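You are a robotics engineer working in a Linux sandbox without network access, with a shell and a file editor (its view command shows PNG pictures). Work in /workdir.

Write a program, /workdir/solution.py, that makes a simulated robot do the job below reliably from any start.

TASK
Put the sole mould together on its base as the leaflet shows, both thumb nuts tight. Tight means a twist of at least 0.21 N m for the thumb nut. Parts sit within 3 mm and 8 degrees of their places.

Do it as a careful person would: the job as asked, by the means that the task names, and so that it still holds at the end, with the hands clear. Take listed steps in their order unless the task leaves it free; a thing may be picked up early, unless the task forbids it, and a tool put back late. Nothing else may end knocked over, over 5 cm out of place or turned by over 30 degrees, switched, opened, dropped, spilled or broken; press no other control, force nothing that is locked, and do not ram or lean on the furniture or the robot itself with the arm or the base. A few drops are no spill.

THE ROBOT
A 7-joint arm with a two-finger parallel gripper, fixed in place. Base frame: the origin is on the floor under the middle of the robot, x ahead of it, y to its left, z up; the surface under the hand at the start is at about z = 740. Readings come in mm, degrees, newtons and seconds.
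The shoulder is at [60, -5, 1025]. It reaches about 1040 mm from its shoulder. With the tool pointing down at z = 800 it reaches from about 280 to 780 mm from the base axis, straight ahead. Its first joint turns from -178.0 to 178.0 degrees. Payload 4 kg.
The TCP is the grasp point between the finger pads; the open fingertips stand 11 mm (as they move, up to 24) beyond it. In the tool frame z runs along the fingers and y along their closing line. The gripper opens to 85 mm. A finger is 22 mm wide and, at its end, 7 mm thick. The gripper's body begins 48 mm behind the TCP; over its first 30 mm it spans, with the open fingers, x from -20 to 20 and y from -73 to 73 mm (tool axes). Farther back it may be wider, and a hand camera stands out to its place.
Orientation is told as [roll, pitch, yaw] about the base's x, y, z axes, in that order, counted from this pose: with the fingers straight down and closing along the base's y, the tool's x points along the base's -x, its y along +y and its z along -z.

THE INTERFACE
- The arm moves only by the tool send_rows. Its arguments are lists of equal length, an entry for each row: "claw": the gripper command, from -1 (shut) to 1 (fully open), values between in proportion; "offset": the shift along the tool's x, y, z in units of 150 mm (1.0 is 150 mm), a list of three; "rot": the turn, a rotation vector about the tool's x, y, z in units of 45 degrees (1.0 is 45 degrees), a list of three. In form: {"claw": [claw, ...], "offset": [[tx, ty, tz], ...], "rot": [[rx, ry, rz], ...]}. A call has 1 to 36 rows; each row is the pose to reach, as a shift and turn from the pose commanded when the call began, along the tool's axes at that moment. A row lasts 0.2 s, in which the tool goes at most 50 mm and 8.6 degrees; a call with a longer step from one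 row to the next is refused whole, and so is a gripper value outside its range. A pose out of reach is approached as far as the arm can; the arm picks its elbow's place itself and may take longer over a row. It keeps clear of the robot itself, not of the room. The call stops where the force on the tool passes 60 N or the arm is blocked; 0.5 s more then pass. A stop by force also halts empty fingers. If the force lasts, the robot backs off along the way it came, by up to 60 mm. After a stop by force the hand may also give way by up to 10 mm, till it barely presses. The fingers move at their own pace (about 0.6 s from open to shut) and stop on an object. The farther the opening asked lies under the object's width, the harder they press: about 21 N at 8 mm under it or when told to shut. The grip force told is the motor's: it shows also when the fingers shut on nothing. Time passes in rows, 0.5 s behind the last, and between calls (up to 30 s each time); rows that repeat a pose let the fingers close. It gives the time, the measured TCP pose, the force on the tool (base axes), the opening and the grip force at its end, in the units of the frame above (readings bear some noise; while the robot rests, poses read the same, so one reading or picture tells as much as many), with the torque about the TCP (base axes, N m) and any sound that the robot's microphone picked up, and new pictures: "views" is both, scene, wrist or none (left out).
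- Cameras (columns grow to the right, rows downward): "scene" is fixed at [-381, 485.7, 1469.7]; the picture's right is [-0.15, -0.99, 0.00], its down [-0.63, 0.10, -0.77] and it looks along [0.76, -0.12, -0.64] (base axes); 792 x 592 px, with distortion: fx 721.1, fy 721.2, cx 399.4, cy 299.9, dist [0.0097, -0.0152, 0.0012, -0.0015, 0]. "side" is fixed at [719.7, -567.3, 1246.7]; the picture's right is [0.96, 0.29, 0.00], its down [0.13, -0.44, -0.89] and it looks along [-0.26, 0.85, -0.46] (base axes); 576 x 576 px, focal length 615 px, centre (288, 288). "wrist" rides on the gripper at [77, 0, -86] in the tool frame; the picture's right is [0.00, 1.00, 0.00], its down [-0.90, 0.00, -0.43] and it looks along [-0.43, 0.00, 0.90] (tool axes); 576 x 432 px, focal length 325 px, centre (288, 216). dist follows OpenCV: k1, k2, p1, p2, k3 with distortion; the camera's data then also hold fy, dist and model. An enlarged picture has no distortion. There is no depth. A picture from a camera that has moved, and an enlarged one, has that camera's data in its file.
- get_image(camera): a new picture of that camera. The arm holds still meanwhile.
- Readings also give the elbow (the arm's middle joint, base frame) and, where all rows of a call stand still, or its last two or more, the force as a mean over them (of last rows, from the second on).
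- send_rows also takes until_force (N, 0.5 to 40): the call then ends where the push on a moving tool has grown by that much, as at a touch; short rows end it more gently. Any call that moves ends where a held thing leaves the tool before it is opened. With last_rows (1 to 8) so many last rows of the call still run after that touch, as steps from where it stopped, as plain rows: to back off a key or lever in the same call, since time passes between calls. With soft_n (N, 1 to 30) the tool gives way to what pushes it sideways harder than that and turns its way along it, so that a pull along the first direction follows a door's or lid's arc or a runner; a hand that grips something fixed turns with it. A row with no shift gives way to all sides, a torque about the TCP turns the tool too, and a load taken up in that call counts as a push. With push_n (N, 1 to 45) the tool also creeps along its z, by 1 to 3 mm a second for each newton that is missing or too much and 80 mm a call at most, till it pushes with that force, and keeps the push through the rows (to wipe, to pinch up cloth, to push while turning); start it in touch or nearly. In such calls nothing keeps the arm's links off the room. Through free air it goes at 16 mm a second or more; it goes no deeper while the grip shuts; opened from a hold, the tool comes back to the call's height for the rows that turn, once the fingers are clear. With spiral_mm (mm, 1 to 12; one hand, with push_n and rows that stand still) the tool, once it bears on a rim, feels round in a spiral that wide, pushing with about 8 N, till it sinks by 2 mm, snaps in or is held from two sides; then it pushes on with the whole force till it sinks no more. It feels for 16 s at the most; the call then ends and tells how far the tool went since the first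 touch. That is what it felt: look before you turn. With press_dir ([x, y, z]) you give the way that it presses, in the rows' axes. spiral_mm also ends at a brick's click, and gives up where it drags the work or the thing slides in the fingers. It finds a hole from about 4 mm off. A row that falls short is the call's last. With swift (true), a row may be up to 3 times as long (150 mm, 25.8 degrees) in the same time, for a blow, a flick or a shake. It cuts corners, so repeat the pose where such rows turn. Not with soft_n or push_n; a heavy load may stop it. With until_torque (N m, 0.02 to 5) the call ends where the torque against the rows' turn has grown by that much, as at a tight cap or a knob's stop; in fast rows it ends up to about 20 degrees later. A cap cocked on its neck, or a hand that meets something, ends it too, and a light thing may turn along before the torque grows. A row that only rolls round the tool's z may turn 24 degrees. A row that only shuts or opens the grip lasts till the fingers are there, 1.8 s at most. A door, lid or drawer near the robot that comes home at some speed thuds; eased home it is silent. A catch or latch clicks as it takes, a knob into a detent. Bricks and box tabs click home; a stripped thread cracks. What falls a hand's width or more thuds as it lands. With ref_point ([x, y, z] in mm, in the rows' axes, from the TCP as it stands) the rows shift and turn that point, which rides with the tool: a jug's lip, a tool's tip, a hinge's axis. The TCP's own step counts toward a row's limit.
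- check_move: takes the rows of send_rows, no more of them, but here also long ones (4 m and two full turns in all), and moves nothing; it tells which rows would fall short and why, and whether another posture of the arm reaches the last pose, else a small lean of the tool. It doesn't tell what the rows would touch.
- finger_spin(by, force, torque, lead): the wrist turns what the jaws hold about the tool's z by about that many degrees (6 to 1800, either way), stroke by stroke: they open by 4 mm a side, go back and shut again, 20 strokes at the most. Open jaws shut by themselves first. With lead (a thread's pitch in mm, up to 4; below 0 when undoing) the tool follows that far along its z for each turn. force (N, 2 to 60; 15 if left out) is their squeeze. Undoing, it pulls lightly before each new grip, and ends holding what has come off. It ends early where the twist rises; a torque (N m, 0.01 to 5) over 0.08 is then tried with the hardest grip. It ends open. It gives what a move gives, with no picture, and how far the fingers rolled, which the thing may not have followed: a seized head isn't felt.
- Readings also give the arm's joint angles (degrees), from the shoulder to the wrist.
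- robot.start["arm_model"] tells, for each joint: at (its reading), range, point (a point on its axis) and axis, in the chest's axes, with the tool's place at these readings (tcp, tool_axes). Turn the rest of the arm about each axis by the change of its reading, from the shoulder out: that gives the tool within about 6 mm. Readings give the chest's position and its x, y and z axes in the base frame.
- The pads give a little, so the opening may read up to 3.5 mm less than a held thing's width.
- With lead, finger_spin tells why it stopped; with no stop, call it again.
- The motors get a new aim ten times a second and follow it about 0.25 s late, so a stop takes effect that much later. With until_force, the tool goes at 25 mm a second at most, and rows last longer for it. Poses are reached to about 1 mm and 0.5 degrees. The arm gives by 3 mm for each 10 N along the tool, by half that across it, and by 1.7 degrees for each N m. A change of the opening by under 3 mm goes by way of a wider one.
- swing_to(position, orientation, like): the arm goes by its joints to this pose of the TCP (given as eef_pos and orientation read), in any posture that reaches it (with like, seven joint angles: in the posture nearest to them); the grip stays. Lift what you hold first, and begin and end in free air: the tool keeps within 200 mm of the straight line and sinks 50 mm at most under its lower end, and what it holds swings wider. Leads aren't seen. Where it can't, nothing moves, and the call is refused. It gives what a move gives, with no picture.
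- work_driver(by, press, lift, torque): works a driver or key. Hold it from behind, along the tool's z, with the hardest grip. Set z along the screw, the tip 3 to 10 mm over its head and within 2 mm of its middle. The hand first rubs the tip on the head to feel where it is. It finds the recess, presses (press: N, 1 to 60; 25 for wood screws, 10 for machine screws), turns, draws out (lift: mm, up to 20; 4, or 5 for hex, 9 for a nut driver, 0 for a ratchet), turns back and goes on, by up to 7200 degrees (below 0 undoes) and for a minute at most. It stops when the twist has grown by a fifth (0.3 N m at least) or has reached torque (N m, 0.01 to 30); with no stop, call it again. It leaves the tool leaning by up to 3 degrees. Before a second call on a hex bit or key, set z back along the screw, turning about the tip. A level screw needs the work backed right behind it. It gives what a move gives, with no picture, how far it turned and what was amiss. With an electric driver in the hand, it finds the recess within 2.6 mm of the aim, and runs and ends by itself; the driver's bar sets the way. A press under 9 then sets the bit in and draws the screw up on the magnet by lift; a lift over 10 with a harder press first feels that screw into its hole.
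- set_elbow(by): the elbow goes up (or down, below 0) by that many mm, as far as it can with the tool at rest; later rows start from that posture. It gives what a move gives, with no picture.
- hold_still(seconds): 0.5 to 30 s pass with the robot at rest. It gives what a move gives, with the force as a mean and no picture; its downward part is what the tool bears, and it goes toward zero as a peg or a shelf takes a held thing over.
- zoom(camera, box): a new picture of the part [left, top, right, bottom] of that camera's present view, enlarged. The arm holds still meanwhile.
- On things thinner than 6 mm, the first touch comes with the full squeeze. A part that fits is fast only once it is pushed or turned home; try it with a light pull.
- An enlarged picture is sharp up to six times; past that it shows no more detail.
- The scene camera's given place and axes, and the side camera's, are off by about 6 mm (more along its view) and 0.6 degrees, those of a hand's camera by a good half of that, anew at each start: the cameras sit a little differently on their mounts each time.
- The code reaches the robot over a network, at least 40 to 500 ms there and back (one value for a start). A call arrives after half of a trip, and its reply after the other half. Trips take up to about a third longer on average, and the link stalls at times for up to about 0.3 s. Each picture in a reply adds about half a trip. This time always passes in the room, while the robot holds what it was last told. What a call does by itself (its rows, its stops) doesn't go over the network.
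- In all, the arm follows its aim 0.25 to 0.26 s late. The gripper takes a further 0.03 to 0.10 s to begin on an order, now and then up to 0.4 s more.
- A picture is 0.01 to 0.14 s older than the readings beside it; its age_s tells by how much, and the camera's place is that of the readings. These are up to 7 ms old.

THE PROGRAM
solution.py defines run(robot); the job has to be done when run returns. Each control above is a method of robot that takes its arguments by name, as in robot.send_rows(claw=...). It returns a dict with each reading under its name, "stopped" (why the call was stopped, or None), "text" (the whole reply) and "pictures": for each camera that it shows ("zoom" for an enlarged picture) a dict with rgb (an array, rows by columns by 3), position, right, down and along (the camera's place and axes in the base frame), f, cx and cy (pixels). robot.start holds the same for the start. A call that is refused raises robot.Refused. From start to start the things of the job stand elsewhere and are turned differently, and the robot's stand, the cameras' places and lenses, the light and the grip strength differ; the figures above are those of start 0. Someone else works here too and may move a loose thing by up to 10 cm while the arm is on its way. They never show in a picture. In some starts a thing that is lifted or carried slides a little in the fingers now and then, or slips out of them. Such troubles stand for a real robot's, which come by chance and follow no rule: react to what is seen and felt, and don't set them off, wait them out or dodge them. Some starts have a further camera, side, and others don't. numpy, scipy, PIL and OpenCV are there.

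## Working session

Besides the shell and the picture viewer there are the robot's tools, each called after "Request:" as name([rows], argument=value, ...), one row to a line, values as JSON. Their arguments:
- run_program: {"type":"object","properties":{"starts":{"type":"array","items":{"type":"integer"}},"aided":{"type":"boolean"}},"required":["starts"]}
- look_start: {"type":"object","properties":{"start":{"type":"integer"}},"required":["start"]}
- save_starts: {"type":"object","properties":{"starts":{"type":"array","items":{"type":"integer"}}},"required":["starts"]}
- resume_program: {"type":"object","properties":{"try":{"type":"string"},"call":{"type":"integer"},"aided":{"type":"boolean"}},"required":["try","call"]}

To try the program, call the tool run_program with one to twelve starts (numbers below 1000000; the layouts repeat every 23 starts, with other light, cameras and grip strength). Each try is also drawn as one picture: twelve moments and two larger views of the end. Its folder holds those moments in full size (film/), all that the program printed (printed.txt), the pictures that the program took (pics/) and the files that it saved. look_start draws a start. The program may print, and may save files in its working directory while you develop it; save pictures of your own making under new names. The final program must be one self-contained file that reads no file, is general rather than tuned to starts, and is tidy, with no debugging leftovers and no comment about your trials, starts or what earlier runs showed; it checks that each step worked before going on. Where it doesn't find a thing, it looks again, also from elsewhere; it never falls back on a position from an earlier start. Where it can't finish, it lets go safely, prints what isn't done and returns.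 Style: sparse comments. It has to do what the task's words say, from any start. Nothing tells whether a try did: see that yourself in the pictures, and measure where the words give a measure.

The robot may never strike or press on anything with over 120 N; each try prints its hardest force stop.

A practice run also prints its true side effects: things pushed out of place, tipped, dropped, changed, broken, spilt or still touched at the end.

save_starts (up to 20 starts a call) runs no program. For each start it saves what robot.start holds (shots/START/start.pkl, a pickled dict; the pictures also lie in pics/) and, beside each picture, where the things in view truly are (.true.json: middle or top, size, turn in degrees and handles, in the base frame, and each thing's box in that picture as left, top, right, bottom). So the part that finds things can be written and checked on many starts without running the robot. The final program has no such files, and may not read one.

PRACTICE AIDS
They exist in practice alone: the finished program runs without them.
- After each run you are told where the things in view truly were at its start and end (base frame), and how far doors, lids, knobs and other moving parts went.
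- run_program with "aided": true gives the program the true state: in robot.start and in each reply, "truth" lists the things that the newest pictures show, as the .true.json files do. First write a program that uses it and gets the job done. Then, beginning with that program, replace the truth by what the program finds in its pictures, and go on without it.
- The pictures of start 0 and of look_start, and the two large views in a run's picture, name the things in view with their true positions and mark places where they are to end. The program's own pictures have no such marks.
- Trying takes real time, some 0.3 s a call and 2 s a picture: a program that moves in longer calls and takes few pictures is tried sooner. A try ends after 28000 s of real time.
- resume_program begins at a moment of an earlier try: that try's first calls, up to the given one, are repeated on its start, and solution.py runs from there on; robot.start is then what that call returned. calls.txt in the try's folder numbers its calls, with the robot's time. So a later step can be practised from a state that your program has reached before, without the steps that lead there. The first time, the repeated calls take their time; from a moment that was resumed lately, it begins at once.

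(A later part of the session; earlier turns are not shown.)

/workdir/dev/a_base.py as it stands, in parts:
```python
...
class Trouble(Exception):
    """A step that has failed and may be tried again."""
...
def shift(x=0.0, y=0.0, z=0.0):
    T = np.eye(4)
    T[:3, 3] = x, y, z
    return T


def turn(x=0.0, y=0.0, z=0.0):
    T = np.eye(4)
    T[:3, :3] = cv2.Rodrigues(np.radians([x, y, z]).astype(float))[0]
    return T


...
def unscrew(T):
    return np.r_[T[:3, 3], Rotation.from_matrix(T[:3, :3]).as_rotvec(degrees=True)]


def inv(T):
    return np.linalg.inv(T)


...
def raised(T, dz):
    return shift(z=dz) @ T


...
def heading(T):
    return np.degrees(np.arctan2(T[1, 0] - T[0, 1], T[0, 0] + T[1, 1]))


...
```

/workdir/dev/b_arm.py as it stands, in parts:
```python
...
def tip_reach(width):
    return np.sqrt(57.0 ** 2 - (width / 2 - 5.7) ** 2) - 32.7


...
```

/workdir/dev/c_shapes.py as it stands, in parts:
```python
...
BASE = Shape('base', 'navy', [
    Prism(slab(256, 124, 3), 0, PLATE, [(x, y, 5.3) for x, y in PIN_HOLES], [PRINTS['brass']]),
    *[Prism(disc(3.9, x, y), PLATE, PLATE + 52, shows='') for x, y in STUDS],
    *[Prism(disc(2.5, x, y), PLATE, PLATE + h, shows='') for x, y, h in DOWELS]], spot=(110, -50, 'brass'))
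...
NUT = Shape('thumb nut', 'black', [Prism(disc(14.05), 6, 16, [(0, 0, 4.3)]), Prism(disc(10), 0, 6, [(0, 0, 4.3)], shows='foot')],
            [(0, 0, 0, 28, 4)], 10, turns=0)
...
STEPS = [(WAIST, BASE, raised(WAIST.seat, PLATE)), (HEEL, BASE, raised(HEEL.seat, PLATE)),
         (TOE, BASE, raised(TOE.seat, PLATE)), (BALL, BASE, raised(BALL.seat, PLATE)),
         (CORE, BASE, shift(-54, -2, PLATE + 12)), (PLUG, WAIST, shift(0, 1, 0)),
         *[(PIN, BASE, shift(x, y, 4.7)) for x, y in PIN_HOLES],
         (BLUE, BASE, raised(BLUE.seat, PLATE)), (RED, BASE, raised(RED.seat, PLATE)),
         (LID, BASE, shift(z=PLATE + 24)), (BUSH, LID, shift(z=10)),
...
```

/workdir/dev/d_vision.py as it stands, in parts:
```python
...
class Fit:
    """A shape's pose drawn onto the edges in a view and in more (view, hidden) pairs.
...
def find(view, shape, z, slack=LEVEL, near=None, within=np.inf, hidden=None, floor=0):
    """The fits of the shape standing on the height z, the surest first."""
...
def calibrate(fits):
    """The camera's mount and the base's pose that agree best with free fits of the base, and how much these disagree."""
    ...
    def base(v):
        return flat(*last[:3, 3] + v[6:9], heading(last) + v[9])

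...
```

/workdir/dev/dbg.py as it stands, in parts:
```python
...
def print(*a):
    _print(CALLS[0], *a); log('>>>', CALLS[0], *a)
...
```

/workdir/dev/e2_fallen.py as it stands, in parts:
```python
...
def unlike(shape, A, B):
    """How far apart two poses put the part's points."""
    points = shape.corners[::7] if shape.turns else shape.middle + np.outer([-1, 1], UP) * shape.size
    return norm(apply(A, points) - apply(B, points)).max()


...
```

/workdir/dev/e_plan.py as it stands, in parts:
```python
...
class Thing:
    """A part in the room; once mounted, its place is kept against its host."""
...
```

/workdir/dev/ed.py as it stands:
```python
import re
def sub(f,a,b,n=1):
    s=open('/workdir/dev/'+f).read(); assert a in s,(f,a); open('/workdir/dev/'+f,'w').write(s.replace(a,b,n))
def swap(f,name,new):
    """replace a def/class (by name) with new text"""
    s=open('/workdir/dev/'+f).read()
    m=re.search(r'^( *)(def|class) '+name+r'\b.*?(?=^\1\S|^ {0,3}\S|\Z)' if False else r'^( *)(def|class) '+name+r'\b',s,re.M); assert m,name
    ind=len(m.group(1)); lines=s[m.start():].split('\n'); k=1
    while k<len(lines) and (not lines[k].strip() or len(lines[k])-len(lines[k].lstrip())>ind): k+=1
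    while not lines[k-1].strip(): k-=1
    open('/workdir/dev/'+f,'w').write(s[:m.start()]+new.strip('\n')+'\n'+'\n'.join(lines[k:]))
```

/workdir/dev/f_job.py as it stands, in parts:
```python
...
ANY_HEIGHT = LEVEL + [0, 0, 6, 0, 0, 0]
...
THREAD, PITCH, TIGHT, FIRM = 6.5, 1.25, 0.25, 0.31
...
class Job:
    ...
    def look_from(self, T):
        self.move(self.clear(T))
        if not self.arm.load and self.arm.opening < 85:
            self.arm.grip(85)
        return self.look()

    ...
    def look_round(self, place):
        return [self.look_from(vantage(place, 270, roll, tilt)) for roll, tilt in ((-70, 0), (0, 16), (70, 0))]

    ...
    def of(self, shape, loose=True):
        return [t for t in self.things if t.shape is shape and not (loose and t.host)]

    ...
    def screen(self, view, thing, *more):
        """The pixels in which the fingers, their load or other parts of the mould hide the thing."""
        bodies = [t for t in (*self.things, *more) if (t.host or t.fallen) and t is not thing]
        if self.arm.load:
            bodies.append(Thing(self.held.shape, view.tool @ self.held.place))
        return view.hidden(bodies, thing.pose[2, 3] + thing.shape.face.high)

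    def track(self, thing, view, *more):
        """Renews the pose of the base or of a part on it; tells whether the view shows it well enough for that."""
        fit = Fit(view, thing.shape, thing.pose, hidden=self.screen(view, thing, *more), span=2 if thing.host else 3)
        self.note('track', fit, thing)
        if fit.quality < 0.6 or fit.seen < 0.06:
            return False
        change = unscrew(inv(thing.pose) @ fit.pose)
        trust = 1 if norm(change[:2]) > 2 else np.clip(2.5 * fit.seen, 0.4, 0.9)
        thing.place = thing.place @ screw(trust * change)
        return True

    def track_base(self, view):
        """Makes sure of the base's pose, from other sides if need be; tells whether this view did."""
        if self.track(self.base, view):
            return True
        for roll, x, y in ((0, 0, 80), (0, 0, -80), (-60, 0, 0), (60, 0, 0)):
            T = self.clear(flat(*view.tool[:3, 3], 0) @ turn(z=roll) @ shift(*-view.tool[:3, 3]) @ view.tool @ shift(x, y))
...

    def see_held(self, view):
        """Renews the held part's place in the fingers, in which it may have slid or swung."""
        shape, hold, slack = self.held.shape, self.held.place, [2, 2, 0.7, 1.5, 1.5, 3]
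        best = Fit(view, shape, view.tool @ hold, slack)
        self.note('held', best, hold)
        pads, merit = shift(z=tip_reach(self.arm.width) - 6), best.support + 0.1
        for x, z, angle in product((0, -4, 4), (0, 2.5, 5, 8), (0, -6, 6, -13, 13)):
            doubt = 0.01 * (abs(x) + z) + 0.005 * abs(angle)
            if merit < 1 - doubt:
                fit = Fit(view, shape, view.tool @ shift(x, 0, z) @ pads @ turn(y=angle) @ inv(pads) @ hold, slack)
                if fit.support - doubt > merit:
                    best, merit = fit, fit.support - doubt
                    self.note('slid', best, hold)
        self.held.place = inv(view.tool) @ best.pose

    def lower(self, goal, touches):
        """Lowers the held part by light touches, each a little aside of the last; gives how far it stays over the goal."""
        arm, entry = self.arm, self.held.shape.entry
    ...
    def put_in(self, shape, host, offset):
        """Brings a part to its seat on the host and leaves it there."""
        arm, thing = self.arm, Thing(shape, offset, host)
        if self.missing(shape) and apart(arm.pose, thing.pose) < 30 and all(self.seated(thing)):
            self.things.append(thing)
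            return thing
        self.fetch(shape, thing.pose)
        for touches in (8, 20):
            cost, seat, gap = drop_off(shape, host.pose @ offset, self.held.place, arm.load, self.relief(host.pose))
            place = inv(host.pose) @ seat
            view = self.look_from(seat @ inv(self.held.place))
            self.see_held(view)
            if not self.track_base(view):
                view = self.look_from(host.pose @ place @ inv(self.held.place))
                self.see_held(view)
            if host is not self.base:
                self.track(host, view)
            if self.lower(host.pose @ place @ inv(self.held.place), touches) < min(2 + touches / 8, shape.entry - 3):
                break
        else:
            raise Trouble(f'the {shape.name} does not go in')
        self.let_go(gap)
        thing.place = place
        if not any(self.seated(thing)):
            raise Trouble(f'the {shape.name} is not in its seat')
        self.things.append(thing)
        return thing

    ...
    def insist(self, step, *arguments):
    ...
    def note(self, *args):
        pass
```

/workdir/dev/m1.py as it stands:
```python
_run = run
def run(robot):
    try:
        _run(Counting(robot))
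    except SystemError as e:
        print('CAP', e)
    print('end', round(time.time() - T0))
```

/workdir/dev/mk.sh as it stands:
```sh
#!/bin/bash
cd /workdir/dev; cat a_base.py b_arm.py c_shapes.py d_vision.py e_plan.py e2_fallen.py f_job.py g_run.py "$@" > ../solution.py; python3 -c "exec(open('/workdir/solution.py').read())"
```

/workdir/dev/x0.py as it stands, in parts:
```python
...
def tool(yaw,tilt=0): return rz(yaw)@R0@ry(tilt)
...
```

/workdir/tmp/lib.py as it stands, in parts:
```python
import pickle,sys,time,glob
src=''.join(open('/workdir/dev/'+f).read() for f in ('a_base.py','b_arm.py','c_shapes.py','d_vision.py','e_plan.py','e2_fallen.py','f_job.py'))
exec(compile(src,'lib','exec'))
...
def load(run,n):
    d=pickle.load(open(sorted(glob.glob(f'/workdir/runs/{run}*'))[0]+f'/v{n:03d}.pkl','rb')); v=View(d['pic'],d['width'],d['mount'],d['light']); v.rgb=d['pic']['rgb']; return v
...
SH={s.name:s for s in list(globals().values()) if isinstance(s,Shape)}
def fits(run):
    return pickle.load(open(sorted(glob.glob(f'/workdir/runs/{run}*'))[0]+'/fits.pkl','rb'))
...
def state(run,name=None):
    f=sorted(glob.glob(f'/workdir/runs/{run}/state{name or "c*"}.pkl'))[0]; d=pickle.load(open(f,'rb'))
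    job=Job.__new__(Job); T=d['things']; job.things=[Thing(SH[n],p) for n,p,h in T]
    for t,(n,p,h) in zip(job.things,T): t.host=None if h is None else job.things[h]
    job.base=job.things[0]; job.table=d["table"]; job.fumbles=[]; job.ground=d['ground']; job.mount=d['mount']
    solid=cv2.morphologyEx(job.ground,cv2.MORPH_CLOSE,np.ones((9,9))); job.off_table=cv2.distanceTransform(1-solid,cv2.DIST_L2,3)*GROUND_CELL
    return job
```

```bash
cd /workdir/tmp; cat > z7.py <<'E'
import pickle,numpy as np
np.set_printoptions(precision=1,suppress=True,linewidth=200)
D=pickle.load(open('held.pkl','rb'))
def pick(R,sc,k,bonus):
    return max(R,key=lambda r:sc(r)+bonus*r[6]-k*(0.01*(abs(r[2])+r[3])+0.005*abs(r[4])))
def pick2(R,sc,k,bonus):
    return max(R,key=lambda r:sc(r)+bonus*r[6]-k*(0.01*(abs(r[5][0])+abs(r[5][2])*(1+2*(r[5][2]<0)))+0.005*abs(r[5][4])))
for r,n,s,R in D:
    if len(R)<2: continue
    a=pick(R,lambda r:r[0],1,.1); b=pick2(R,lambda r:(r[0]+r[1])/2,.7,.08)
    if not(a[6] and b[6]): print(r,n,s,'nominal %.2f %.2f'%R[0][:2],'| old %.2f %.2f'%a[:2],a[5] if not a[6] else '-','| new %.2f %.2f'%b[:2],b[5] if not b[6] else '-')
import collections
low=[(round((R[0][0]+R[0][1])/2,2),s,r,n) for r,n,s,R in D if pick2(R,lambda r:(r[0]+r[1])/2,.7,.08)[6]]
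print(sorted(low)[:14])
E
python3 z7.py
```

```text
021_start0 34 guide pin nominal 0.82 0.68 | old 0.82 0.68 - | new 0.94 0.90 [-4.6 -0.6  5.6 -0.6  2.4  0. ]
021_start0 37 guide pin nominal 0.82 0.76 | old 0.82 0.76 - | new 0.98 0.95 [-2.7  0.5  3.2 -0.2  1.3  0. ]
021_start10 39 size plug nominal 0.85 0.85 | old 0.85 0.85 - | new 0.94 1.00 [-2.  -0.8  2.4  0.5  0.5  0. ]
021_start10 45 guide pin nominal 0.87 0.72 | old 0.87 0.72 - | new 0.98 0.95 [-4.   0.6  5.1  0.1  1.7 -0. ]
021_start10 48 guide pin nominal 0.83 0.72 | old 0.83 0.72 - | new 0.92 1.00 [-4.2 -1.6  5.4 -0.5  2.7  0. ]
021_start12 31 size plug nominal 0.78 0.80 | old 0.78 0.80 - | new 0.88 1.00 [-1.7  0.3  2.9 -0.   0.7  0. ]
021_start12 34 guide pin nominal 0.84 0.53 | old 0.84 0.53 - | new 1.00 1.00 [-6.2 -0.3  8.3  0.1  3.4  0. ]
021_start12 40 guide pin nominal 0.86 0.78 | old 0.86 0.78 - | new 1.00 1.00 [-4.3 -0.8  5.4 -0.5  2.2  0. ]
021_start13 63 washer nominal 0.69 0.66 | old 0.69 0.66 - | new 0.79 0.78 [-0.9 -1.1  0.6  0.1 -0.2  0. ]
021_start3 42 guide pin nominal 0.85 0.56 | old 0.85 0.56 - | new 0.96 0.89 [-6.   0.6  8.3  0.3  3.9 -0. ]
021_start5 34 guide pin nominal 0.90 0.74 | old 0.90 0.74 - | new 0.96 1.00 [-4.   0.5  5.   0.3  1.4  0. ]
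021_start5 40 guide pin nominal 0.84 0.78 | old 0.84 0.78 - | new 0.94 1.00 [-3.9  0.3  5.3  0.2  2.6 -0. ]
021_start5 43 guide pin nominal 0.80 0.72 | old 0.80 0.72 - | new 0.88 0.82 [-0.7  0.1  0.7 -0.1 -0.3 -0. ]
021_start6 46 guide pin nominal 0.82 0.70 | old 0.82 0.70 - | new 0.92 0.95 [-0.5  0.6 -0.2  0.7 -0.7  0. ]
021_start6 49 guide pin nominal 0.88 0.71 | old 0.88 0.71 - | new 0.94 0.86 [-0.4 -1.2 -0.1 -0.2 -0.7 -0. ]
021_start6 52 guide pin nominal 0.88 0.81 | old 0.88 0.81 - | new 0.96 1.00 [-2.7  0.7  2.7  0.2  2.1 -0. ]
021_start7 38 guide pin nominal 0.73 0.65 | old 0.73 0.65 - | new 0.85 0.95 [-3.3 -0.5  4.9 -0.1  0.5 -0. ]
021_start7 41 guide pin nominal 0.68 0.53 | old 0.81 0.83 [-1.1 -0.6  2.1  0.  -0.2  0. ] | new 0.81 0.83 [-1.1 -0.6  2.1  0.  -0.2  0. ]
021_start8 25 ball insert nominal 0.41 0.22 | old 0.95 1.00 [ 0.4  0.5  4.9  0.2 -3.6  0.3] | new 0.95 1.00 [ 0.5  0.5  4.9  0.4 -2.9  0.4]
021_start8 34 guide pin nominal 0.83 0.50 | old 0.83 0.50 - | new 0.90 0.71 [-0.4  0.6  4.9  1.3 -1.   0.1]
021_start8 35 guide pin nominal 0.83 0.50 | old 0.83 0.50 - | new 0.91 0.76 [-3.4 -0.1  5.  -0.3  0.3 -0. ]
021_start8 38 guide pin nominal 0.89 0.76 | old 0.89 0.76 - | new 0.98 1.00 [-4.1  0.   5.4 -0.   2.3  0. ]
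021_start8 42 guide pin nominal 0.79 0.60 | old 0.79 0.60 - | new 0.91 0.94 [-3.8  0.3  5.1  0.5  1.8 -0. ]
021_start9 42 guide pin nominal 0.64 0.81 | old 0.64 0.81 - | new 0.77 1.00 [-3.2  0.   4.9 -0.4  1.5  0. ]
026_start7 41 ball insert nominal 0.25 0.23 | old 0.85 0.93 [ 1.5  0.   3.3 -0.2  0.7  0.9] | new 0.85 0.94 [ 1.2 -0.   3.6 -0.4  0.2  0.8]
027_start0 38 size plug nominal 0.84 0.77 | old 0.84 0.77 - | new 0.92 0.95 [-2.   1.   2.9  0.2  0.1  0. ]
027_start0 53 blue side frame nominal 0.42 0.35 | old 0.75 0.75 [-3.7  0.5  1.   0.8 -1.3  0.9] | new 0.83 0.93 [-2.5  1.1  6.5 -0.5  6.4  0.5]
027_start10 38 guide pin nominal 0.85 0.71 | old 0.85 0.71 - | new 0.91 1.00 [-3.2 -2.4  5.1 -0.8  1.2  0. ]
027_start12 16 waist insert nominal 0.23 0.06 | old 0.96 0.95 [ 3.9 -0.1  0.9  0.3 -3.3  0.9] | new 0.97 0.96 [ 3.5 -0.1  1.3  0.8 -4.8  1.1]
027_start12 32 ball insert nominal 0.79 0.95 | old 0.96 0.95 [-0.4  0.   1.3 -0.5 -0.5 -0.2] | new 0.96 0.96 [-0.4  0.   1.3 -0.5  0.7 -0.1]
027_start12 41 guide pin nominal 0.86 0.60 | old 0.86 0.60 - | new 1.00 1.00 [-6.1 -0.8  8.4 -0.5  3.4  0. ]
027_start12 47 guide pin nominal 0.88 0.67 | old 0.88 0.67 - | new 1.00 1.00 [-4.4 -0.2  5.1 -0.1  1.8  0. ]
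027_start12 50 guide pin nominal 0.85 0.72 | old 0.85 0.72 - | new 0.92 0.95 [-3.6  0.2  5.  -0.2  1.6  0. ]
[(np.float64(0.63), 'guide pin', '027_start2', 41), (np.float64(0.69), 'sprue bush', '021_start8', 57), (np.float64(0.71), 'washer', '021_start11', 204), (np.float64(0.74), 'guide pin', '021_start1', 44), (np.float64(0.74), 'guide pin', '026_start7', 119), (np.float64(0.75), 'guide pin', '021_start0', 40), (np.float64(0.75), 'guide pin', '021_start13', 40), (np.float64(0.76), 'guide pin', '027_start12', 44), (np.float64(0.77), 'guide pin', '021_start8', 41), (np.float64(0.77), 'guide pin', '027_start0', 44), (np.float64(0.77), 'sprue bush', '021_start12', 55), (np.float64(0.77), 'sprue bush', '027_start12', 62), (np.float64(0.78), 'ball insert', '021_start10', 33), (np.float64(0.78), 'guide pin', '021_start9', 36)]
```

```bash
cd /workdir/dev; cat > /tmp/x.py <<'E'
from ed import *
swap('f_job.py','see_held','''
    def see_held(self, view):
        """Renews the held part's place in the fingers; gives how far it has slid or swung in them."""
        shape, hold, slack = self.held.shape, self.held.place, [2, 2, 0.7, 1.5, 1.5, 3]
        best = Fit(view, shape, view.tool @ hold, slack)
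        self.note('held', best, hold)
        pads, merit = shift(z=tip_reach(self.arm.width) - 6), best.support + 0.1
        for x, z, angle in product((0, -4, 4), (0, 2.5, 5, 8), (0, -3, 3, -7, 7, -13, 13)):
            doubt = (0.01 * (abs(x) + z) + 0.005 * abs(angle)) * min(1, 30 / shape.size)
            if merit < 1 - doubt:
                fit = Fit(view, shape, view.tool @ shift(x, 0, z) @ pads @ turn(y=angle) @ inv(pads) @ hold, slack)
                if fit.support - doubt > merit:
                    best, merit = fit, fit.support - doubt
                    self.note('slid', best, hold)
        self.held.place = inv(view.tool) @ best.pose
        return unlike(shape, hold, self.held.place)
''')
sub('f_job.py','''            self.see_held(view)
            if not self.track_base(view):
                view = self.look_from(host.pose @ place @ inv(self.held.place))
                self.see_held(view)
''','''            if self.see_held(view) > 8 and shape.reach > 50:
                raise Trouble(f'the {shape.name} has slid in the fingers')
            if not self.track_base(view):
                view = self.look_from(host.pose @ place @ inv(self.held.place))
                self.see_held(view)
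                self.track(self.base, view)
''')
sub('f_job.py','''                return False
        raise Trouble('the base is not where it was')
''','''                return False
        last = self.base.pose
        for view in self.look_round(last[:3, 3]):
            for guess in [fit.pose for fit in find(view, BASE, self.table, near=last[:3, 3], within=140)] + [last]:
                self.base.place = guess
                fit = Fit(view, BASE, guess, hidden=self.screen(view, self.base), span=8)
                if fit.quality > 0.7 and fit.seen > 0.2:
                    self.base.place = fit.pose
                    return False
        raise Trouble('the base is not where it was')
''')
E
PYTHONPATH=. python3 /tmp/x.py
cat > q1.py <<'E'
def _assemble(self):
    for shape, host, offset in STEPS:
        self.note('step', shape)
        thing = self.insist(self.put_in, shape, self.of(host, False)[0], raised(offset, THREAD * (shape is NUT)))
        if shape is NUT:
            self.insist(self.tighten, thing, 0.2)
Job.assemble = _assemble
E
cd ../tmp; cat > z8.py <<'E'
from lib import *
class A: pass
for r,n,name in (('027_start0',53,'blue side frame'),('027_start2',None,'blue side frame'),('027_start12',None,'lid'),('027_start10',None,'red side frame')):
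    f=[f for f in fits(r) if f['what']=='held' and f['shape']==name][0]; v=load(r,f['n'])
    j=Job.__new__(Job); j.arm=A(); j.arm.width=v.width; j.held=Thing(SH[name],inv(v.tool)@f['guess']); t=time.time()
    print(r,name,j.see_held(v),unscrew(inv(f['guess'])@v.tool@j.held.place),time.time()-t)
j=state('027_start10'); 
fs=[Fit(v,BASE,f.pose,[9,9,9,2,2,2],span=2) for n in range(15) for v in [load('027_start10',n)] for f in find(v,BASE,740,ANY_HEIGHT)]
M,B,m=calibrate(fs); print(len(fs),unscrew(M),B[:3,3],heading(B),m)
E
OMP_NUM_THREADS=1 python3 z8.py; cd ../dev; ./mk.sh dbg.py q1.py m1.py
```

```text
027_start0 blue side frame 17.142374569187915 [-0.09 -1.14 -8.26 -0.5  -6.39 -0.5 ] 2.095302104949951
027_start2 blue side frame 0.9203473995401744 [0.27 0.62 0.25 0.09 0.25 0.15] 0.027445316314697266
027_start12 lid 0.7801374541239742 [ 0.09  0.16 -0.42  0.06  0.03 -0.24] 0.0326695442199707
027_start10 red side frame 2.002428663409912 [-0.11  0.68 -0.52 -0.13  0.63 -0.81] 0.028743982315063477
7 [-0.16 -2.96 -0.63 -0.08 -0.12  0.45] [494.92 360.99 739.96] -46.280593158910996 0.4922342079694688
```

Request:
run_program(starts=[26,27,31,34,37,38,39,41])

```text
start 26: the program ran to its end; ended at 896 s after 445 calls; force stops 0; side effects: none; picture: runs/028_start26/film.png
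truly, at the start (base frame, mm): mould base middle [391.0, 539.0, 776.0], turned 128.0 degrees; heel insert middle [32.0, 567.0, 746.0], turned 92.0 degrees; waist insert middle [491.0, 289.0, 746.0], turned -70.0 degrees; ball insert middle [355.0, 353.0, 746.0], turned 118.0 degrees; toe insert middle [203.0, 555.0, 746.0], turned -165.0 degrees; heel core middle [344.0, 727.0, 744.0], turned -140.0 degrees; size plug middle [274.0, 751.0, 750.0], turned 56.0 degrees; guide pin middle [554.0, 238.0, 769.0], turned -42.0 degrees; guide pin middle [591.0, 205.0, 769.0], turned -42.0 degrees; guide pin middle [629.0, 171.0, 769.0], turned -42.0 degrees; guide pin middle [666.0, 138.0, 769.0], turned -42.0 degrees; side frame middle [191.0, 438.0, 752.0], turned -55.0 degrees; side frame middle [132.0, 686.0, 752.0], turned 54.0 degrees; mould lid middle [739.0, 318.0, 752.0], turned -111.0 degrees; sprue bush middle [429.0, 249.0, 753.0], turned -153.0 degrees; washer middle [539.0, 184.0, 769.0], turned -42.0 degrees
truly, at the end (base frame, mm): mould base middle [391.0, 539.0, 776.0], turned 128.0 degrees; heel insert middle [426.0, 497.0, 766.0], turned 128.0 degrees; waist insert middle [402.0, 530.0, 766.0], turned 128.0 degrees; ball insert middle [377.0, 557.0, 766.0], turned 127.0 degrees; toe insert middle [354.0, 584.0, 766.0], turned 128.0 degrees; heel core middle [426.0, 498.0, 776.0], turned -52.0 degrees; size plug middle [401.0, 529.0, 770.0], turned 23.0 degrees; guide pin middle [464.0, 503.0, 771.0], turned 71.0 degrees; guide pin middle [407.0, 459.0, 771.0], turned 85.0 degrees; guide pin middle [374.0, 620.0, 770.0], turned -154.0 degrees; guide pin middle [317.0, 576.0, 770.0], turned 86.0 degrees; side frame middle [410.0, 554.0, 772.0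], turned 128.0 degrees; side frame middle [372.0, 525.0, 772.0], turned 128.0 degrees; mould lid middle [391.0, 540.0, 796.0], turned -52.0 degrees; sprue bush middle [391.0, 540.0, 806.0], turned -40.0 degrees; washer middle [454.0, 457.0, 794.0], turned 119.0 degrees
79 Trying again: the part slipped out of the fingers.
445 Not done: tightening the thumb nuts.
445 end 1409

start 27: the program ran to its end; ended at 826 s after 441 calls; force stops 0; side effects: none; picture: runs/028_start27/film.png
truly, at the start (base frame, mm): mould base middle [228.0, -487.0, 776.0], turned -137.0 degrees; heel insert middle [318.0, -131.0, 746.0], turned 94.0 degrees; waist insert middle [48.0, -427.0, 746.0], turned -116.0 degrees; ball insert middle [349.0, -343.0, 746.0], turned 172.0 degrees; toe insert middle [-10.0, -511.0, 746.0], turned -104.0 degrees; heel core middle [292.0, -249.0, 744.0], turned 10.0 degrees; size plug middle [102.0, -298.0, 750.0], turned -96.0 degrees; guide pin middle [80.0, -628.0, 769.0], turned -136.0 degrees; guide pin middle [44.0, -663.0, 769.0], turned -136.0 degrees; guide pin middle [8.0, -698.0, 769.0], turned -136.0 degrees; guide pin middle [-28.0, -733.0, 769.0], turned -136.0 degrees; side frame middle [473.0, -252.0, 752.0], turned -111.0 degrees; side frame middle [597.0, -372.0, 752.0], turned -48.0 degrees; mould lid middle [124.0, -835.0, 752.0], turned 155.0 degrees; sprue bush middle [81.0, -492.0, 753.0], turned 122.0 degrees; washer middle [27.0, -609.0, 769.0], turned -136.0 degrees
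truly, at the end (base frame, mm): mould base middle [228.0, -487.0, 776.0], turned -137.0 degrees; heel insert middle [266.0, -448.0, 766.0], turned -137.0 degrees; waist insert middle [236.0, -474.0, 766.0], turned -137.0 degrees; ball insert middle [212.0, -501.0, 766.0], turned -137.0 degrees; toe insert middle [186.0, -528.0, 766.0], turned -137.0 degrees; heel core middle [265.0, -448.0, 776.0], turned -137.0 degrees; size plug middle [237.0, -475.0, 770.0], turned 88.0 degrees; guide pin middle [257.0, -410.0, 771.0], turned -109.0 degrees; guide pin middle [306.0, -463.0, 770.0], turned -123.0 degrees; guide pin middle [149.0, -511.0, 770.0], turned -110.0 degrees; guide pin middle [199.0, -564.0, 770.0], turned 148.0 degrees; side frame middle [210.0, -469.0, 772.0], turned -137.0 degrees; side frame middle [244.0, -505.0, 772.0], turned -137.0 degrees; mould lid middle [228.0, -488.0, 796.0], turned 43.0 degrees; sprue bush middle [228.0, -489.0, 806.0], turned 45.0 degrees; washer middle [303.0, -416.0, 794.0], turned -99.0 degrees
224 Trying again: the part slipped out of the fingers.
284 Trying again: the lid has slid in the fingers.
441 Not done: tightening the thumb nuts.
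441 end 1448

start 31: the program ran to its end; ended at 769 s after 421 calls; force stops 0; side effects: none; picture: runs/028_start31/film.png
truly, at the start (base frame, mm): mould base middle [495.0, 427.0, 776.0], turned -22.0 degrees; heel insert middle [540.0, 168.0, 746.0], turned -64.0 degrees; waist insert middle [478.0, 204.0, 746.0], turned 130.0 degrees; ball insert middle [258.0, 457.0, 746.0], turned -128.0 degrees; toe insert middle [391.0, 282.0, 746.0], turned -113.0 degrees; heel core middle [283.0, 652.0, 744.0], turned -48.0 degrees; size plug middle [275.0, 704.0, 750.0], turned -12.0 degrees; guide pin middle [647.0, 260.0, 769.0], turned -42.0 degrees; guide pin middle [684.0, 227.0, 769.0], turned -42.0 degrees; guide pin middle [721.0, 193.0, 769.0], turned -42.0 degrees; guide pin middle [758.0, 159.0, 769.0], turned -42.0 degrees; side frame middle [334.0, 577.0, 752.0], turned -125.0 degrees; side frame middle [344.0, 792.0, 752.0], turned 95.0 degrees; mould lid middle [830.0, 294.0, 752.0], turned -66.0 degrees; sprue bush middle [698.0, -22.0, 753.0], turned -116.0 degrees; washer middle [632.0, 207.0, 769.0], turned -42.0 degrees
truly, at the end (base frame, mm): mould base middle [495.0, 427.0, 776.0], turned -22.0 degrees; heel insert middle [444.0, 446.0, 766.0], turned -23.0 degrees; waist insert middle [480.0, 429.0, 766.0], turned -22.0 degrees; ball insert middle [515.0, 419.0, 766.0], turned -22.0 degrees; toe insert middle [549.0, 407.0, 766.0], turned -22.0 degrees; size plug middle [480.0, 430.0, 770.0], turned -139.0 degrees; guide pin middle [413.0, 422.0, 771.0], turned -18.0 degrees; guide pin middle [441.0, 488.0, 771.0], turned -6.0 degrees; guide pin middle [550.0, 366.0, 771.0], turned 11.0 degrees; guide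 pin middle [577.0, 432.0, 771.0], turned -80.0 degrees; side frame middle [485.0, 404.0, 772.0], turned -22.0 degrees; side frame middle [505.0, 449.0, 772.0], turned -22.0 degrees; mould lid middle [496.0, 428.0, 796.0], turned -22.0 degrees; sprue bush middle [495.0, 428.0, 806.0], turned 42.0 degrees; washer middle [400.0, 466.0, 794.0], turned -4.0 degrees; washer middle [592.0, 388.0, 794.0], turned -8.0 degrees
54 Trying again: the fingers missed the heel insert.
421 Not done: tightening the thumb nuts.
421 end 1455

start 34: the program ran to its end; ended at 847 s after 446 calls; force stops 0; side effects: none; picture: runs/028_start34/film.png
truly, at the start (base frame, mm): mould base middle [508.0, 402.0, 776.0], turned -135.0 degrees; heel insert middle [306.0, 393.0, 746.0], turned -56.0 degrees; waist insert middle [529.0, 46.0, 746.0], turned 58.0 degrees; ball insert middle [321.0, 272.0, 746.0], turned 173.0 degrees; toe insert middle [603.0, 311.0, 746.0], turned 20.0 degrees; heel core middle [457.0, 598.0, 744.0], turned -72.0 degrees; size plug middle [417.0, 456.0, 750.0], turned -133.0 degrees; guide pin middle [521.0, 240.0, 769.0], turned -38.0 degrees; guide pin middle [560.0, 209.0, 769.0], turned -38.0 degrees; guide pin middle [600.0, 179.0, 769.0], turned -38.0 degrees; guide pin middle [639.0, 148.0, 769.0], turned -38.0 degrees; side frame middle [270.0, 567.0, 752.0], turned 141.0 degrees; side frame middle [344.0, 614.0, 752.0], turned -43.0 degrees; mould lid middle [771.0, 212.0, 752.0], turned -68.0 degrees; sprue bush middle [459.0, 143.0, 753.0], turned 170.0 degrees; washer middle [510.0, 185.0, 769.0], turned -38.0 degrees
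truly, at the end (base frame, mm): mould base middle [508.0, 402.0, 776.0], turned -135.0 degrees; heel insert middle [546.0, 442.0, 766.0], turned -135.0 degrees; waist insert middle [516.0, 415.0, 766.0], turned -135.0 degrees; ball insert middle [493.0, 387.0, 766.0], turned -136.0 degrees; toe insert middle [469.0, 360.0, 766.0], turned -135.0 degrees; heel core middle [545.0, 441.0, 776.0], turned -135.0 degrees; size plug middle [517.0, 414.0, 770.0], turned 42.0 degrees; guide pin middle [536.0, 480.0, 771.0], turned -172.0 degrees; guide pin middle [586.0, 429.0, 771.0], turned 21.0 degrees; guide pin middle [430.0, 376.0, 771.0], turned -174.0 degrees; guide pin middle [481.0, 325.0, 771.0], turned -174.0 degrees; side frame middle [491.0, 420.0, 772.0], turned -135.0 degrees; side frame middle [526.0, 385.0, 772.0], turned -135.0 degrees; mould lid middle [508.0, 404.0, 796.0], turned 45.0 degrees; sprue bush middle [509.0, 404.0, 806.0], turned 35.0 degrees; washer middle [583.0, 475.0, 794.0], turned 51.0 degrees
259 Trying again: the fingers met something beside the blue side frame.
446 Not done: tightening the thumb nuts.
446 end 1370

start 37: the program ran to its end; ended at 823 s after 437 calls; force stops 0; side effects: none; picture: runs/028_start37/film.png
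truly, at the start (base frame, mm): mould base middle [466.0, 315.0, 776.0], turned -40.0 degrees; heel insert middle [237.0, 284.0, 746.0], turned 1.0 degrees; waist insert middle [425.0, 186.0, 746.0], turned -19.0 degrees; ball insert middle [238.0, 487.0, 746.0], turned 157.0 degrees; toe insert middle [360.0, 231.0, 746.0], turned -84.0 degrees; heel core middle [295.0, 618.0, 744.0], turned -68.0 degrees; size plug middle [378.0, 501.0, 750.0], turned -155.0 degrees; guide pin middle [487.0, 72.0, 769.0], turned -46.0 degrees; guide pin middle [522.0, 36.0, 769.0], turned -46.0 degrees; guide pin middle [557.0, 0.0, 769.0], turned -46.0 degrees; guide pin middle [592.0, -36.0, 769.0], turned -46.0 degrees; side frame middle [73.0, 597.0, 752.0], turned 45.0 degrees; side frame middle [541.0, 446.0, 752.0], turned 141.0 degrees; mould lid middle [725.0, 186.0, 752.0], turned -70.0 degrees; sprue bush middle [673.0, 12.0, 753.0], turned -64.0 degrees; washer middle [469.0, 19.0, 769.0], turned -46.0 degrees
truly, at the end (base frame, mm): mould base middle [466.0, 315.0, 776.0], turned -40.0 degrees; heel insert middle [423.0, 349.0, 766.0], turned -41.0 degrees; waist insert middle [453.0, 322.0, 766.0], turned -40.0 degrees; ball insert middle [483.0, 301.0, 766.0], turned -41.0 degrees; toe insert middle [512.0, 280.0, 766.0], turned -40.0 degrees; heel core middle [423.0, 349.0, 776.0], turned 139.0 degrees; size plug middle [454.0, 323.0, 770.0], turned -165.0 degrees; guide pin middle [386.0, 335.0, 771.0], turned -11.0 degrees; guide pin middle [433.0, 391.0, 770.0], turned -11.0 degrees; guide pin middle [499.0, 240.0, 770.0], turned -12.0 degrees; guide pin middle [546.0, 295.0, 770.0], turned -11.0 degrees; side frame middle [451.0, 297.0, 772.0], turned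 -40.0 degrees; side frame middle [482.0, 334.0, 772.0], turned -40.0 degrees; mould lid middle [466.0, 316.0, 796.0], turned 140.0 degrees; sprue bush middle [466.0, 316.0, 806.0], turned -44.0 degrees; washer middle [386.0, 382.0, 794.0], turned 135.0 degrees
223 Trying again: the part slipped out of the fingers.
324 Trying again: the part slipped out of the fingers.
437 Not done: tightening the thumb nuts.
437 end 1348

start 38: the program ran to its end; ended at 1027 s after 475 calls; force stops 0; side effects: none; picture: runs/028_start38/film.png
truly, at the start (base frame, mm): mould base middle [509.0, 410.0, 776.0], turned -45.0 degrees; heel insert middle [304.0, 357.0, 746.0], turned 114.0 degrees; waist insert middle [469.0, 253.0, 746.0], turned -26.0 degrees; ball insert middle [386.0, 334.0, 746.0], turned -118.0 degrees; toe insert middle [680.0, 397.0, 746.0], turned 115.0 degrees; heel core middle [616.0, 482.0, 744.0], turned 34.0 degrees; size plug middle [400.0, 521.0, 750.0], turned 135.0 degrees; guide pin middle [588.0, 208.0, 769.0], turned -27.0 degrees; guide pin middle [632.0, 185.0, 769.0], turned -27.0 degrees; guide pin middle [677.0, 162.0, 769.0], turned -27.0 degrees; guide pin middle [722.0, 140.0, 769.0], turned -27.0 degrees; side frame middle [370.0, 581.0, 752.0], turned 35.0 degrees; side frame middle [282.0, 726.0, 752.0], turned -34.0 degrees; mould lid middle [796.0, 264.0, 752.0], turned -49.0 degrees; sprue bush middle [701.0, -41.0, 753.0], turned 106.0 degrees; washer middle [587.0, 152.0, 769.0], turned -27.0 degrees
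truly, at the end (base frame, mm): mould base middle [509.0, 410.0, 776.0], turned -45.0 degrees; heel insert middle [469.0, 447.0, 766.0], turned -45.0 degrees; waist insert middle [496.0, 418.0, 766.0], turned -45.0 degrees; ball insert middle [524.0, 395.0, 766.0], turned -45.0 degrees; toe insert middle [551.0, 370.0, 766.0], turned -45.0 degrees; heel core middle [469.0, 447.0, 776.0], turned -45.0 degrees; size plug middle [498.0, 419.0, 770.0], turned 120.0 degrees; guide pin middle [431.0, 437.0, 771.0], turned 1.0 degrees; guide pin middle [482.0, 488.0, 771.0], turned 3.0 degrees; guide pin middle [536.0, 332.0, 771.0], turned 0.0 degrees; guide pin middle [587.0, 383.0, 771.0], turned 19.0 degrees; side frame middle [492.0, 392.0, 772.0], turned -45.0 degrees; side frame middle [527.0, 427.0, 772.0], turned -45.0 degrees; mould lid middle [509.0, 411.0, 796.0], turned -45.0 degrees; sprue bush middle [509.0, 412.0, 806.0], turned -119.0 degrees; washer middle [435.0, 484.0, 794.0], turned 24.0 degrees
327 Trying again: the fingers missed the washer.
341 Trying again: the fallen washer is out of reach.
354 Trying again: the fallen washer is out of reach.
367 Trying again: the fallen washer is out of reach.
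380 Trying again: the fallen washer is out of reach.
394 Trying again: the fallen washer is out of reach.
407 Trying again: the fallen washer is out of reach.
420 Trying again: the fallen washer is out of reach.
434 Trying again: the fallen washer is out of reach.
447 Trying again: the fallen washer is out of reach.
460 Trying again: the fallen washer is out of reach.
473 Trying again: the fallen washer is out of reach.
473 Giving up: a step has failed time and again.
475 Not done: putting in the washer, putting in the thumb nut, tightening the thumb nuts.
475 end 1450

start 39: the program ran to its end; ended at 828 s after 393 calls; force stops 0; side effects: none; picture: runs/028_start39/film.png
truly, at the start (base frame, mm): mould base middle [480.0, 339.0, 776.0], turned -72.0 degrees; heel insert middle [466.0, 107.0, 746.0], turned 131.0 degrees; waist insert middle [422.0, 156.0, 746.0], turned 115.0 degrees; ball insert middle [341.0, 568.0, 746.0], turned 159.0 degrees; toe insert middle [612.0, 452.0, 746.0], turned -105.0 degrees; heel core middle [400.0, 613.0, 744.0], turned -4.0 degrees; size plug middle [252.0, 550.0, 750.0], turned 134.0 degrees; guide pin middle [613.0, 154.0, 769.0], turned -40.0 degrees; guide pin middle [651.0, 122.0, 769.0], turned -40.0 degrees; guide pin middle [689.0, 89.0, 769.0], turned -40.0 degrees; guide pin middle [728.0, 57.0, 769.0], turned -40.0 degrees; side frame middle [242.0, 697.0, 752.0], turned -157.0 degrees; side frame middle [221.0, 480.0, 752.0], turned -31.0 degrees; mould lid middle [845.0, 144.0, 752.0], turned -23.0 degrees; sprue bush middle [548.0, 7.0, 753.0], turned -130.0 degrees; washer middle [600.0, 100.0, 769.0], turned -40.0 degrees
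truly, at the end (base frame, mm): mould base middle [480.0, 339.0, 776.0], turned -72.0 degrees; heel insert middle [460.0, 391.0, 766.0], turned -72.0 degrees; waist insert middle [473.0, 352.0, 766.0], turned -72.0 degrees; ball insert middle [487.0, 318.0, 766.0], turned -72.0 degrees; toe insert middle [500.0, 285.0, 766.0], turned -72.0 degrees; heel core middle [461.0, 390.0, 776.0], turned -72.0 degrees; size plug middle [474.0, 353.0, 770.0], turned 107.0 degrees; guide pin middle [423.0, 398.0, 771.0], turned -6.0 degrees; guide pin middle [491.0, 420.0, 770.0], turned -7.0 degrees; guide pin middle [469.0, 257.0, 771.0], turned -3.0 degrees; guide pin middle [537.0, 280.0, 771.0], turned -7.0 degrees; side frame middle [457.0, 331.0, 772.0], turned -71.0 degrees; side frame middle [503.0, 347.0, 772.0], turned -72.0 degrees; mould lid middle [480.0, 338.0, 796.0], turned 108.0 degrees; sprue bush middle [481.0, 337.0, 806.0], turned -22.0 degrees; washer middle [448.0, 437.0, 794.0], turned -7.0 degrees
393 Not done: tightening the thumb nuts.
393 end 1356

start 41: the program ran to its end; ended at 855 s after 458 calls; force stops 0; side effects: none; picture: runs/028_start41/film.png
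truly, at the start (base frame, mm): mould base middle [553.0, 428.0, 776.0], turned 111.0 degrees; heel insert middle [231.0, 357.0, 746.0], turned 81.0 degrees; waist insert middle [506.0, 106.0, 746.0], turned 58.0 degrees; ball insert middle [108.0, 458.0, 746.0], turned 19.0 degrees; toe insert middle [187.0, 541.0, 746.0], turned -121.0 degrees; heel core middle [164.0, 646.0, 744.0], turned 142.0 degrees; size plug middle [324.0, 454.0, 750.0], turned 59.0 degrees; guide pin middle [610.0, 216.0, 769.0], turned -43.0 degrees; guide pin middle [647.0, 182.0, 769.0], turned -43.0 degrees; guide pin middle [684.0, 148.0, 769.0], turned -43.0 degrees; guide pin middle [721.0, 114.0, 769.0], turned -43.0 degrees; side frame middle [265.0, 562.0, 752.0], turned -45.0 degrees; side frame middle [283.0, 684.0, 752.0], turned -35.0 degrees; mould lid middle [799.0, 233.0, 752.0], turned -32.0 degrees; sprue bush middle [712.0, -14.0, 753.0], turned -93.0 degrees; washer middle [595.0, 162.0, 769.0], turned -43.0 degrees
truly, at the end (base frame, mm): mould base middle [553.0, 428.0, 776.0], turned 111.0 degrees; heel insert middle [574.0, 378.0, 766.0], turned 111.0 degrees; waist insert middle [561.0, 416.0, 766.0], turned 111.0 degrees; ball insert middle [545.0, 449.0, 766.0], turned 111.0 degrees; toe insert middle [530.0, 482.0, 766.0], turned 111.0 degrees; heel core middle [574.0, 378.0, 776.0], turned 111.0 degrees; size plug middle [560.0, 416.0, 770.0], turned 126.0 degrees; guide pin middle [613.0, 373.0, 771.0], turned 68.0 degrees; guide pin middle [546.0, 347.0, 770.0], turned 69.0 degrees; guide pin middle [560.0, 510.0, 771.0], turned 84.0 degrees; guide pin middle [492.0, 484.0, 771.0], turned 68.0 degrees; side frame middle [576.0, 437.0, 772.0], turned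 111.0 degrees; side frame middle [530.0, 419.0, 772.0], turned 111.0 degrees; mould lid middle [554.0, 429.0, 796.0], turned 111.0 degrees; sprue bush middle [554.0, 429.0, 806.0], turned 18.0 degrees; washer middle [590.0, 331.0, 794.0], turned 69.0 degrees
38 Trying again: the fingers missed the waist insert.
337 Trying again: the part slipped out of the fingers.
458 Not done: tightening the thumb nuts.
458 end 1467
```

```bash
cd /workdir/runs; grep -h mount 028*/log.txt; sed -n '/== 14/,$p' 028_start38/log.txt | cut -c1-200 | head -50; for r in 027_start0 027_start10 028_start31 028_start37; do echo $r; sed -n '/== 6 /,/== 10/p' $r/log.txt | grep "down\|placed" | cut -c1-130; done
```

```text
 33 mount   8 [1.58, -1.65, 1.99, -0.65, 0.04, 0.22] [389.8 539.6 739.6] 127.7 0.26
 38 mount   10 [-2.76, 0.54, 6.25, -0.3, -0.0, -0.35] [ 227.1 -486.9  739.9] -136.68 0.49
 30 mount   6 [3.14, 4.27, 3.54, 0.39, -0.29, 0.07] [495.4 428.  740.8] -22.16 0.42
 30 mount   9 [1.11, 0.68, 1.45, 0.28, 0.08, 0.12] [507.5 402.3 740.7] -135.19 0.37
 35 mount   9 [-3.56, -4.81, 2.23, -0.19, -0.2, 0.05] [466.  316.3 740. ] -40.2 0.33
 37 mount   6 [-0.65, 3.06, 3.6, 0.3, -0.15, -0.2] [509.5 410.7 741.4] -45.15 0.44
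 38 mount   7 [-1.46, -3.25, -6.27, 0.27, -0.19, -0.0] [481.  339.  740.2] -72.1 0.18
 32 mount   8 [-2.27, -2.96, -3.66, 0.0, 0.16, 0.16] [552.5 427.1 740.6] 111.3 0.37
== 14 washer 893
304 plan    cost 0.39 w22 tilt 0 lean 0 open 38 
306 seen    v60 washer [-1.8  0.1 -2.9] [586.5 152.5 768.7]
309 grip    err [-0.8  0.6  0.3] [-0.2  0.1 -0.3] F [ 0.  -1.   0.5] w 20.1 31.5 t 616.0
311 held    v61 washer q1.00 u0.97 s0.69 [-1.   1.3  0.2  0.8  0.6  0. ] F [-0.5  0.4 -0.6] [-5.  0. -2.] w 20.1
311 track   v61 base q1.00 u1.00 s0.09 [ 1.2 -0.7 -0.   0.  -0.  -0.1]
315 down    err [-1.1 -0.1 -0. ] [-0.3 -0.1  0.1] F [-0.5 -0.6  0. ] w 20.1 31.5 t 630.7 [0. 0.]
321 track   v62 base q1.00 u1.00 s0.18 [ 0.3 -0.5  0.  -0.   0.  -0. ]
321 placed  v62 washer q0.67 u0.88 s1.00 [-0.4  1.   0.3  0.2 -0.   0. ]
== 15 washer 962
321 plan    cost 0.39 w22 tilt 0 lean 0 open 38 
323 seen    v63 washer [-1.8  0.4 -2.9] [640.1 125.4 768.7]
326 grip    err [-0.7  0.3  1.4] [-0.1  0.1 -0.3] F [-0.6 -1.   0.2] w 0.1 23.4 t 648.2
>>> 327 Trying again: the fingers missed the washer.
335 found   v66 washer 1.00 [664.  118.5 762.6] 1
341 inspect v69 washer 1.00 0.94 [663.9 118.5 762.4] [  0.2  -0.3 100. ]
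>>> 341 Trying again: the fallen washer is out of reach.
348 found   v72 washer 1.00 [663.8 118.2 762.1] 0
354 inspect v75 washer 0.99 0.94 [663.9 118.7 762.2] [  1.6   0.2 100. ]
>>> 354 Trying again: the fallen washer is out of reach.
361 found   v78 washer 1.00 [663.9 118.5 762.2] 0
367 inspect v81 washer 1.00 0.92 [663.8 118.6 762. ] [  0.2  -0.5 100. ]
>>> 367 Trying again: the fallen washer is out of reach.
374 found   v84 washer 1.00 [664.  118.6 762.7] 0
380 inspect v87 washer 0.99 0.94 [663.9 118.5 762.3] [  0.6   0.7 100. ]
>>> 380 Trying again: the fallen washer is out of reach.
387 found   v90 washer 1.00 [663.8 118.4 762.2] 1
394 inspect v93 washer 1.00 0.92 [664.  118.7 762.3] [  0.3  -0.4 100. ]
>>> 394 Trying again: the fallen washer is out of reach.
401 found   v96 washer 1.00 [663.6 118.7 761.6] 1
407 inspect v99 washer 0.96 0.92 [664.  118.7 762. ] [  0.7   1.1 100. ]
>>> 407 Trying again: the fallen washer is out of reach.
414 found   v102 washer 1.00 [663.9 118.6 762.5] 0
420 inspect v105 washer 0.99 0.95 [663.7 118.6 762.1] [  0.5   0.1 100. ]
>>> 420 Trying again: the fallen washer is out of reach.
427 found   v108 washer 1.00 [663.9 118.5 761.9] 1
434 inspect v111 washer 1.00 0.95 [663.9 118.6 762.1] [  0.6   0.1 100. ]
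>>> 434 Trying again: the fallen washer is out of reach.
441 found   v114 washer 1.00 [663.8 118.5 762.5] 1
447 inspect v117 washer 0.99 0.94 [663.9 118.6 762.5] [  0.3  -0.2 100. ]
>>> 447 Trying again: the fallen washer is out of reach.
454 found   v120 washer 1.00 [663.8 118.5 761.9] 1
460 inspect v123 washer 0.98 0.93 [664.  118.7 762.4] [  0.3  -0.4 100. ]
>>> 460 Trying again: the fallen washer is out of reach.
467 found   v126 washer 1.00 [663.7 118.4 761.9] 1
473 inspect v129 washer 1.00 0.95 [664.  118.5 762.4] [  0.3   1.  100. ]
>>> 473 Trying again: the fallen washer is out of reach.
>>> 473 Giving up: a step has failed time and again.
>>> 475 Not done: putting in the washer, putting in the thumb nut, tightening the thumb nuts.
>>> 475 end 1450
027_start0
167 down    err [ 0.1 -0.2  0.1] [0.1 0.1 0.1] F [0.4 0.  0.2] w 10.0 20.6 t 344.1 [0. 0.]
173 placed  v42 guide pin q1.00 u1.00 s1.00 [-0.2 -0.1 -0.1 -0.1 -0.1 -0. ]
184 down    err [ 0.1 -0.4 14.9] [ 0.1 -0.1  0.1] F [-1.1  0.   1.1] w 9.6 21.0 t 374.2 [0. 0.]
186 down    err [-0.   0.2 15. ] [-0.  -0.   0.1] F [ 0.  -0.6  0.1] w 9.6 20.9 t 377.1 [0. 0.]
188 down    err [ 0.6 -0.3 15.2] [ 0.1 -0.1  0.1] F [-0.7  0.5 -0.2] w 9.6 20.6 t 380.1 [0.8 0.1]
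190 down    err [ 1.   1.5 16.1] [ 0.1 -0.   0.1] F [-0.1 -0.5 -0.1] w 9.6 21.5 t 382.8 [0.4 0.7]
192 down    err [-0.3  0.7 15. ] [ 0.1 -0.   0.1] F [ 0.2 -0.2  0.9] w 9.6 20.4 t 385.9 [-0.4  0.7]
194 down    err [-0.1 -0.1  1.2] [ 0.1 -0.   0.1] F [-0.2 -0.3 -0.1] w 9.6 20.7 t 391.6 [-0.8 -0.1]
200 placed  v45 guide pin q1.00 u0.98 s1.00 [ 0.2  0.2 -0.  -0.3 -0.4  0. ]
211 down    err [-0.5  0.3 -0.3] [ 0.   0.1 -0.2] F [1.1 0.3 0.8] w 9.7 20.9 t 423.9 [0. 0.]
217 placed  v48 guide pin q1.00 u0.95 s1.00 [-0.2 -0.  -0.  -0.2 -0.1 -0. ]
228 down    err [ 0.1  0.  -0.2] [-0.2 -0.  -0.2] F [-0.5 -0.6  0.5] w 9.9 20.8 t 457.0 [0. 0.]
234 placed  v51 guide pin q1.00 u1.00 s1.00 [-0.  -0.3 -0.1  0.1 -0.2  0. ]
027_start10
150 down    err [ 0.5  0.5 -0.3] [ 0.2 -0.  -0.1] F [ 0.3 -0.5  0.4] w 9.5 41.0 t 265.6 [0. 0.]
156 placed  v36 guide pin q0.95 u0.94 s1.00 [ 0.5  0.  -0.1 -0.1  0.2  0. ]
167 down    err [ 0.8 -0.   1.1] [-0.1  0.2 -0.1] F [ 0.2 -0.4  0.4] w 9.6 40.6 t 295.6 [0. 0.]
173 placed  v39 guide pin q1.00 u0.95 s1.00 [ 0.3 -0.1 -0.2  0.   0.1 -0. ]
184 down    err [0.  0.  0.1] [0.1 0.  0.2] F [ 0.8 -0.6  1.1] w 10.1 41.4 t 325.7 [0. 0.]
190 placed  v42 guide pin q1.00 u1.00 s1.00 [ 0.2 -0.4 -0.1  0.2  0.   0. ]
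201 down    err [ 0.  -0.   0.3] [ 0.1  0.3 -0.1] F [0.6 0.2 0.7] w 9.8 40.9 t 355.3 [0. 0.]
207 placed  v45 guide pin q1.00 u0.91 s1.00 [ 0.3 -0.4 -0.1  0.3  0.2 -0. ]
028_start31
166 down    err [ 0.2 -0.1 -0.1] [0.1 0.  0. ] F [0.4 0.  0.3] w 10.1 20.9 t 313.5 [0. 0.]
172 placed  v41 guide pin q1.00 u0.98 s1.00 [-0.  -0.3 -0.1  0.1 -0.1 -0. ]
183 down    err [ 0.1  0.3 -0.1] [0.  0.2 0.2] F [-0.5 -0.3  0.5] w 9.9 21.0 t 343.2 [0. 0.]
189 placed  v44 guide pin q1.00 u0.97 s1.00 [-0.1 -0.2 -0.1  0.  -0.  -0. ]
200 down    err [0.5 0.3 0.3] [ 0.1  0.  -0.2] F [ 0.5 -1.  -0.6] w 9.4 20.9 t 374.0 [0. 0.]
206 placed  v47 guide pin q1.00 u1.00 s1.00 [ 0.1  0.1 -0.  -0.2 -0.1  0. ]
217 down    err [-0.7  0.2 -0.3] [0.  0.1 0. ] F [ 0.5 -0.3 -0.4] w 9.7 20.7 t 403.9 [0. 0.]
223 placed  v50 guide pin q1.00 u1.00 s1.00 [-0.2  0.1 -0.1 -0.1 -0.2  0. ]
028_start37
159 down    err [ 0.3 -0.3 -0. ] [ 0.1 -0.2  0.1] F [ 0.4 -0.4  0. ] w 9.7 21.8 t 297.0 [0. 0.]
165 placed  v36 guide pin q1.00 u1.00 s1.00 [-0.2 -0.2 -0.1  0.1  0.  -0. ]
177 down    err [-0.  -0.6  0.2] [-0.  -0.2  0. ] F [1.4 0.  0.4] w 9.6 21.6 t 328.9 [0. 0.]
183 placed  v39 guide pin q1.00 u0.97 s1.00 [-0.1 -0.1 -0.1 -0.  -0.3 -0. ]
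194 down    err [ 0.2 -0.7  0.9] [-0.4  0.   0.2] F [ 0.3 -0.9  0.1] w 9.9 22.1 t 359.0 [0. 0.]
200 placed  v42 guide pin q1.00 u1.00 s1.00 [ 0.1 -0.2 -0.   0.1  0.1 -0. ]
211 down    err [-0.   0.1  0. ] [ 0.1 -0.  -0. ] F [ 0.  -0.6  0.3] w 10.3 22.3 t 388.7 [0. 0.]
217 placed  v45 guide pin q1.00 u1.00 s1.00 [ 0.1  0.  -0.  -0.2 -0.   0. ]
```

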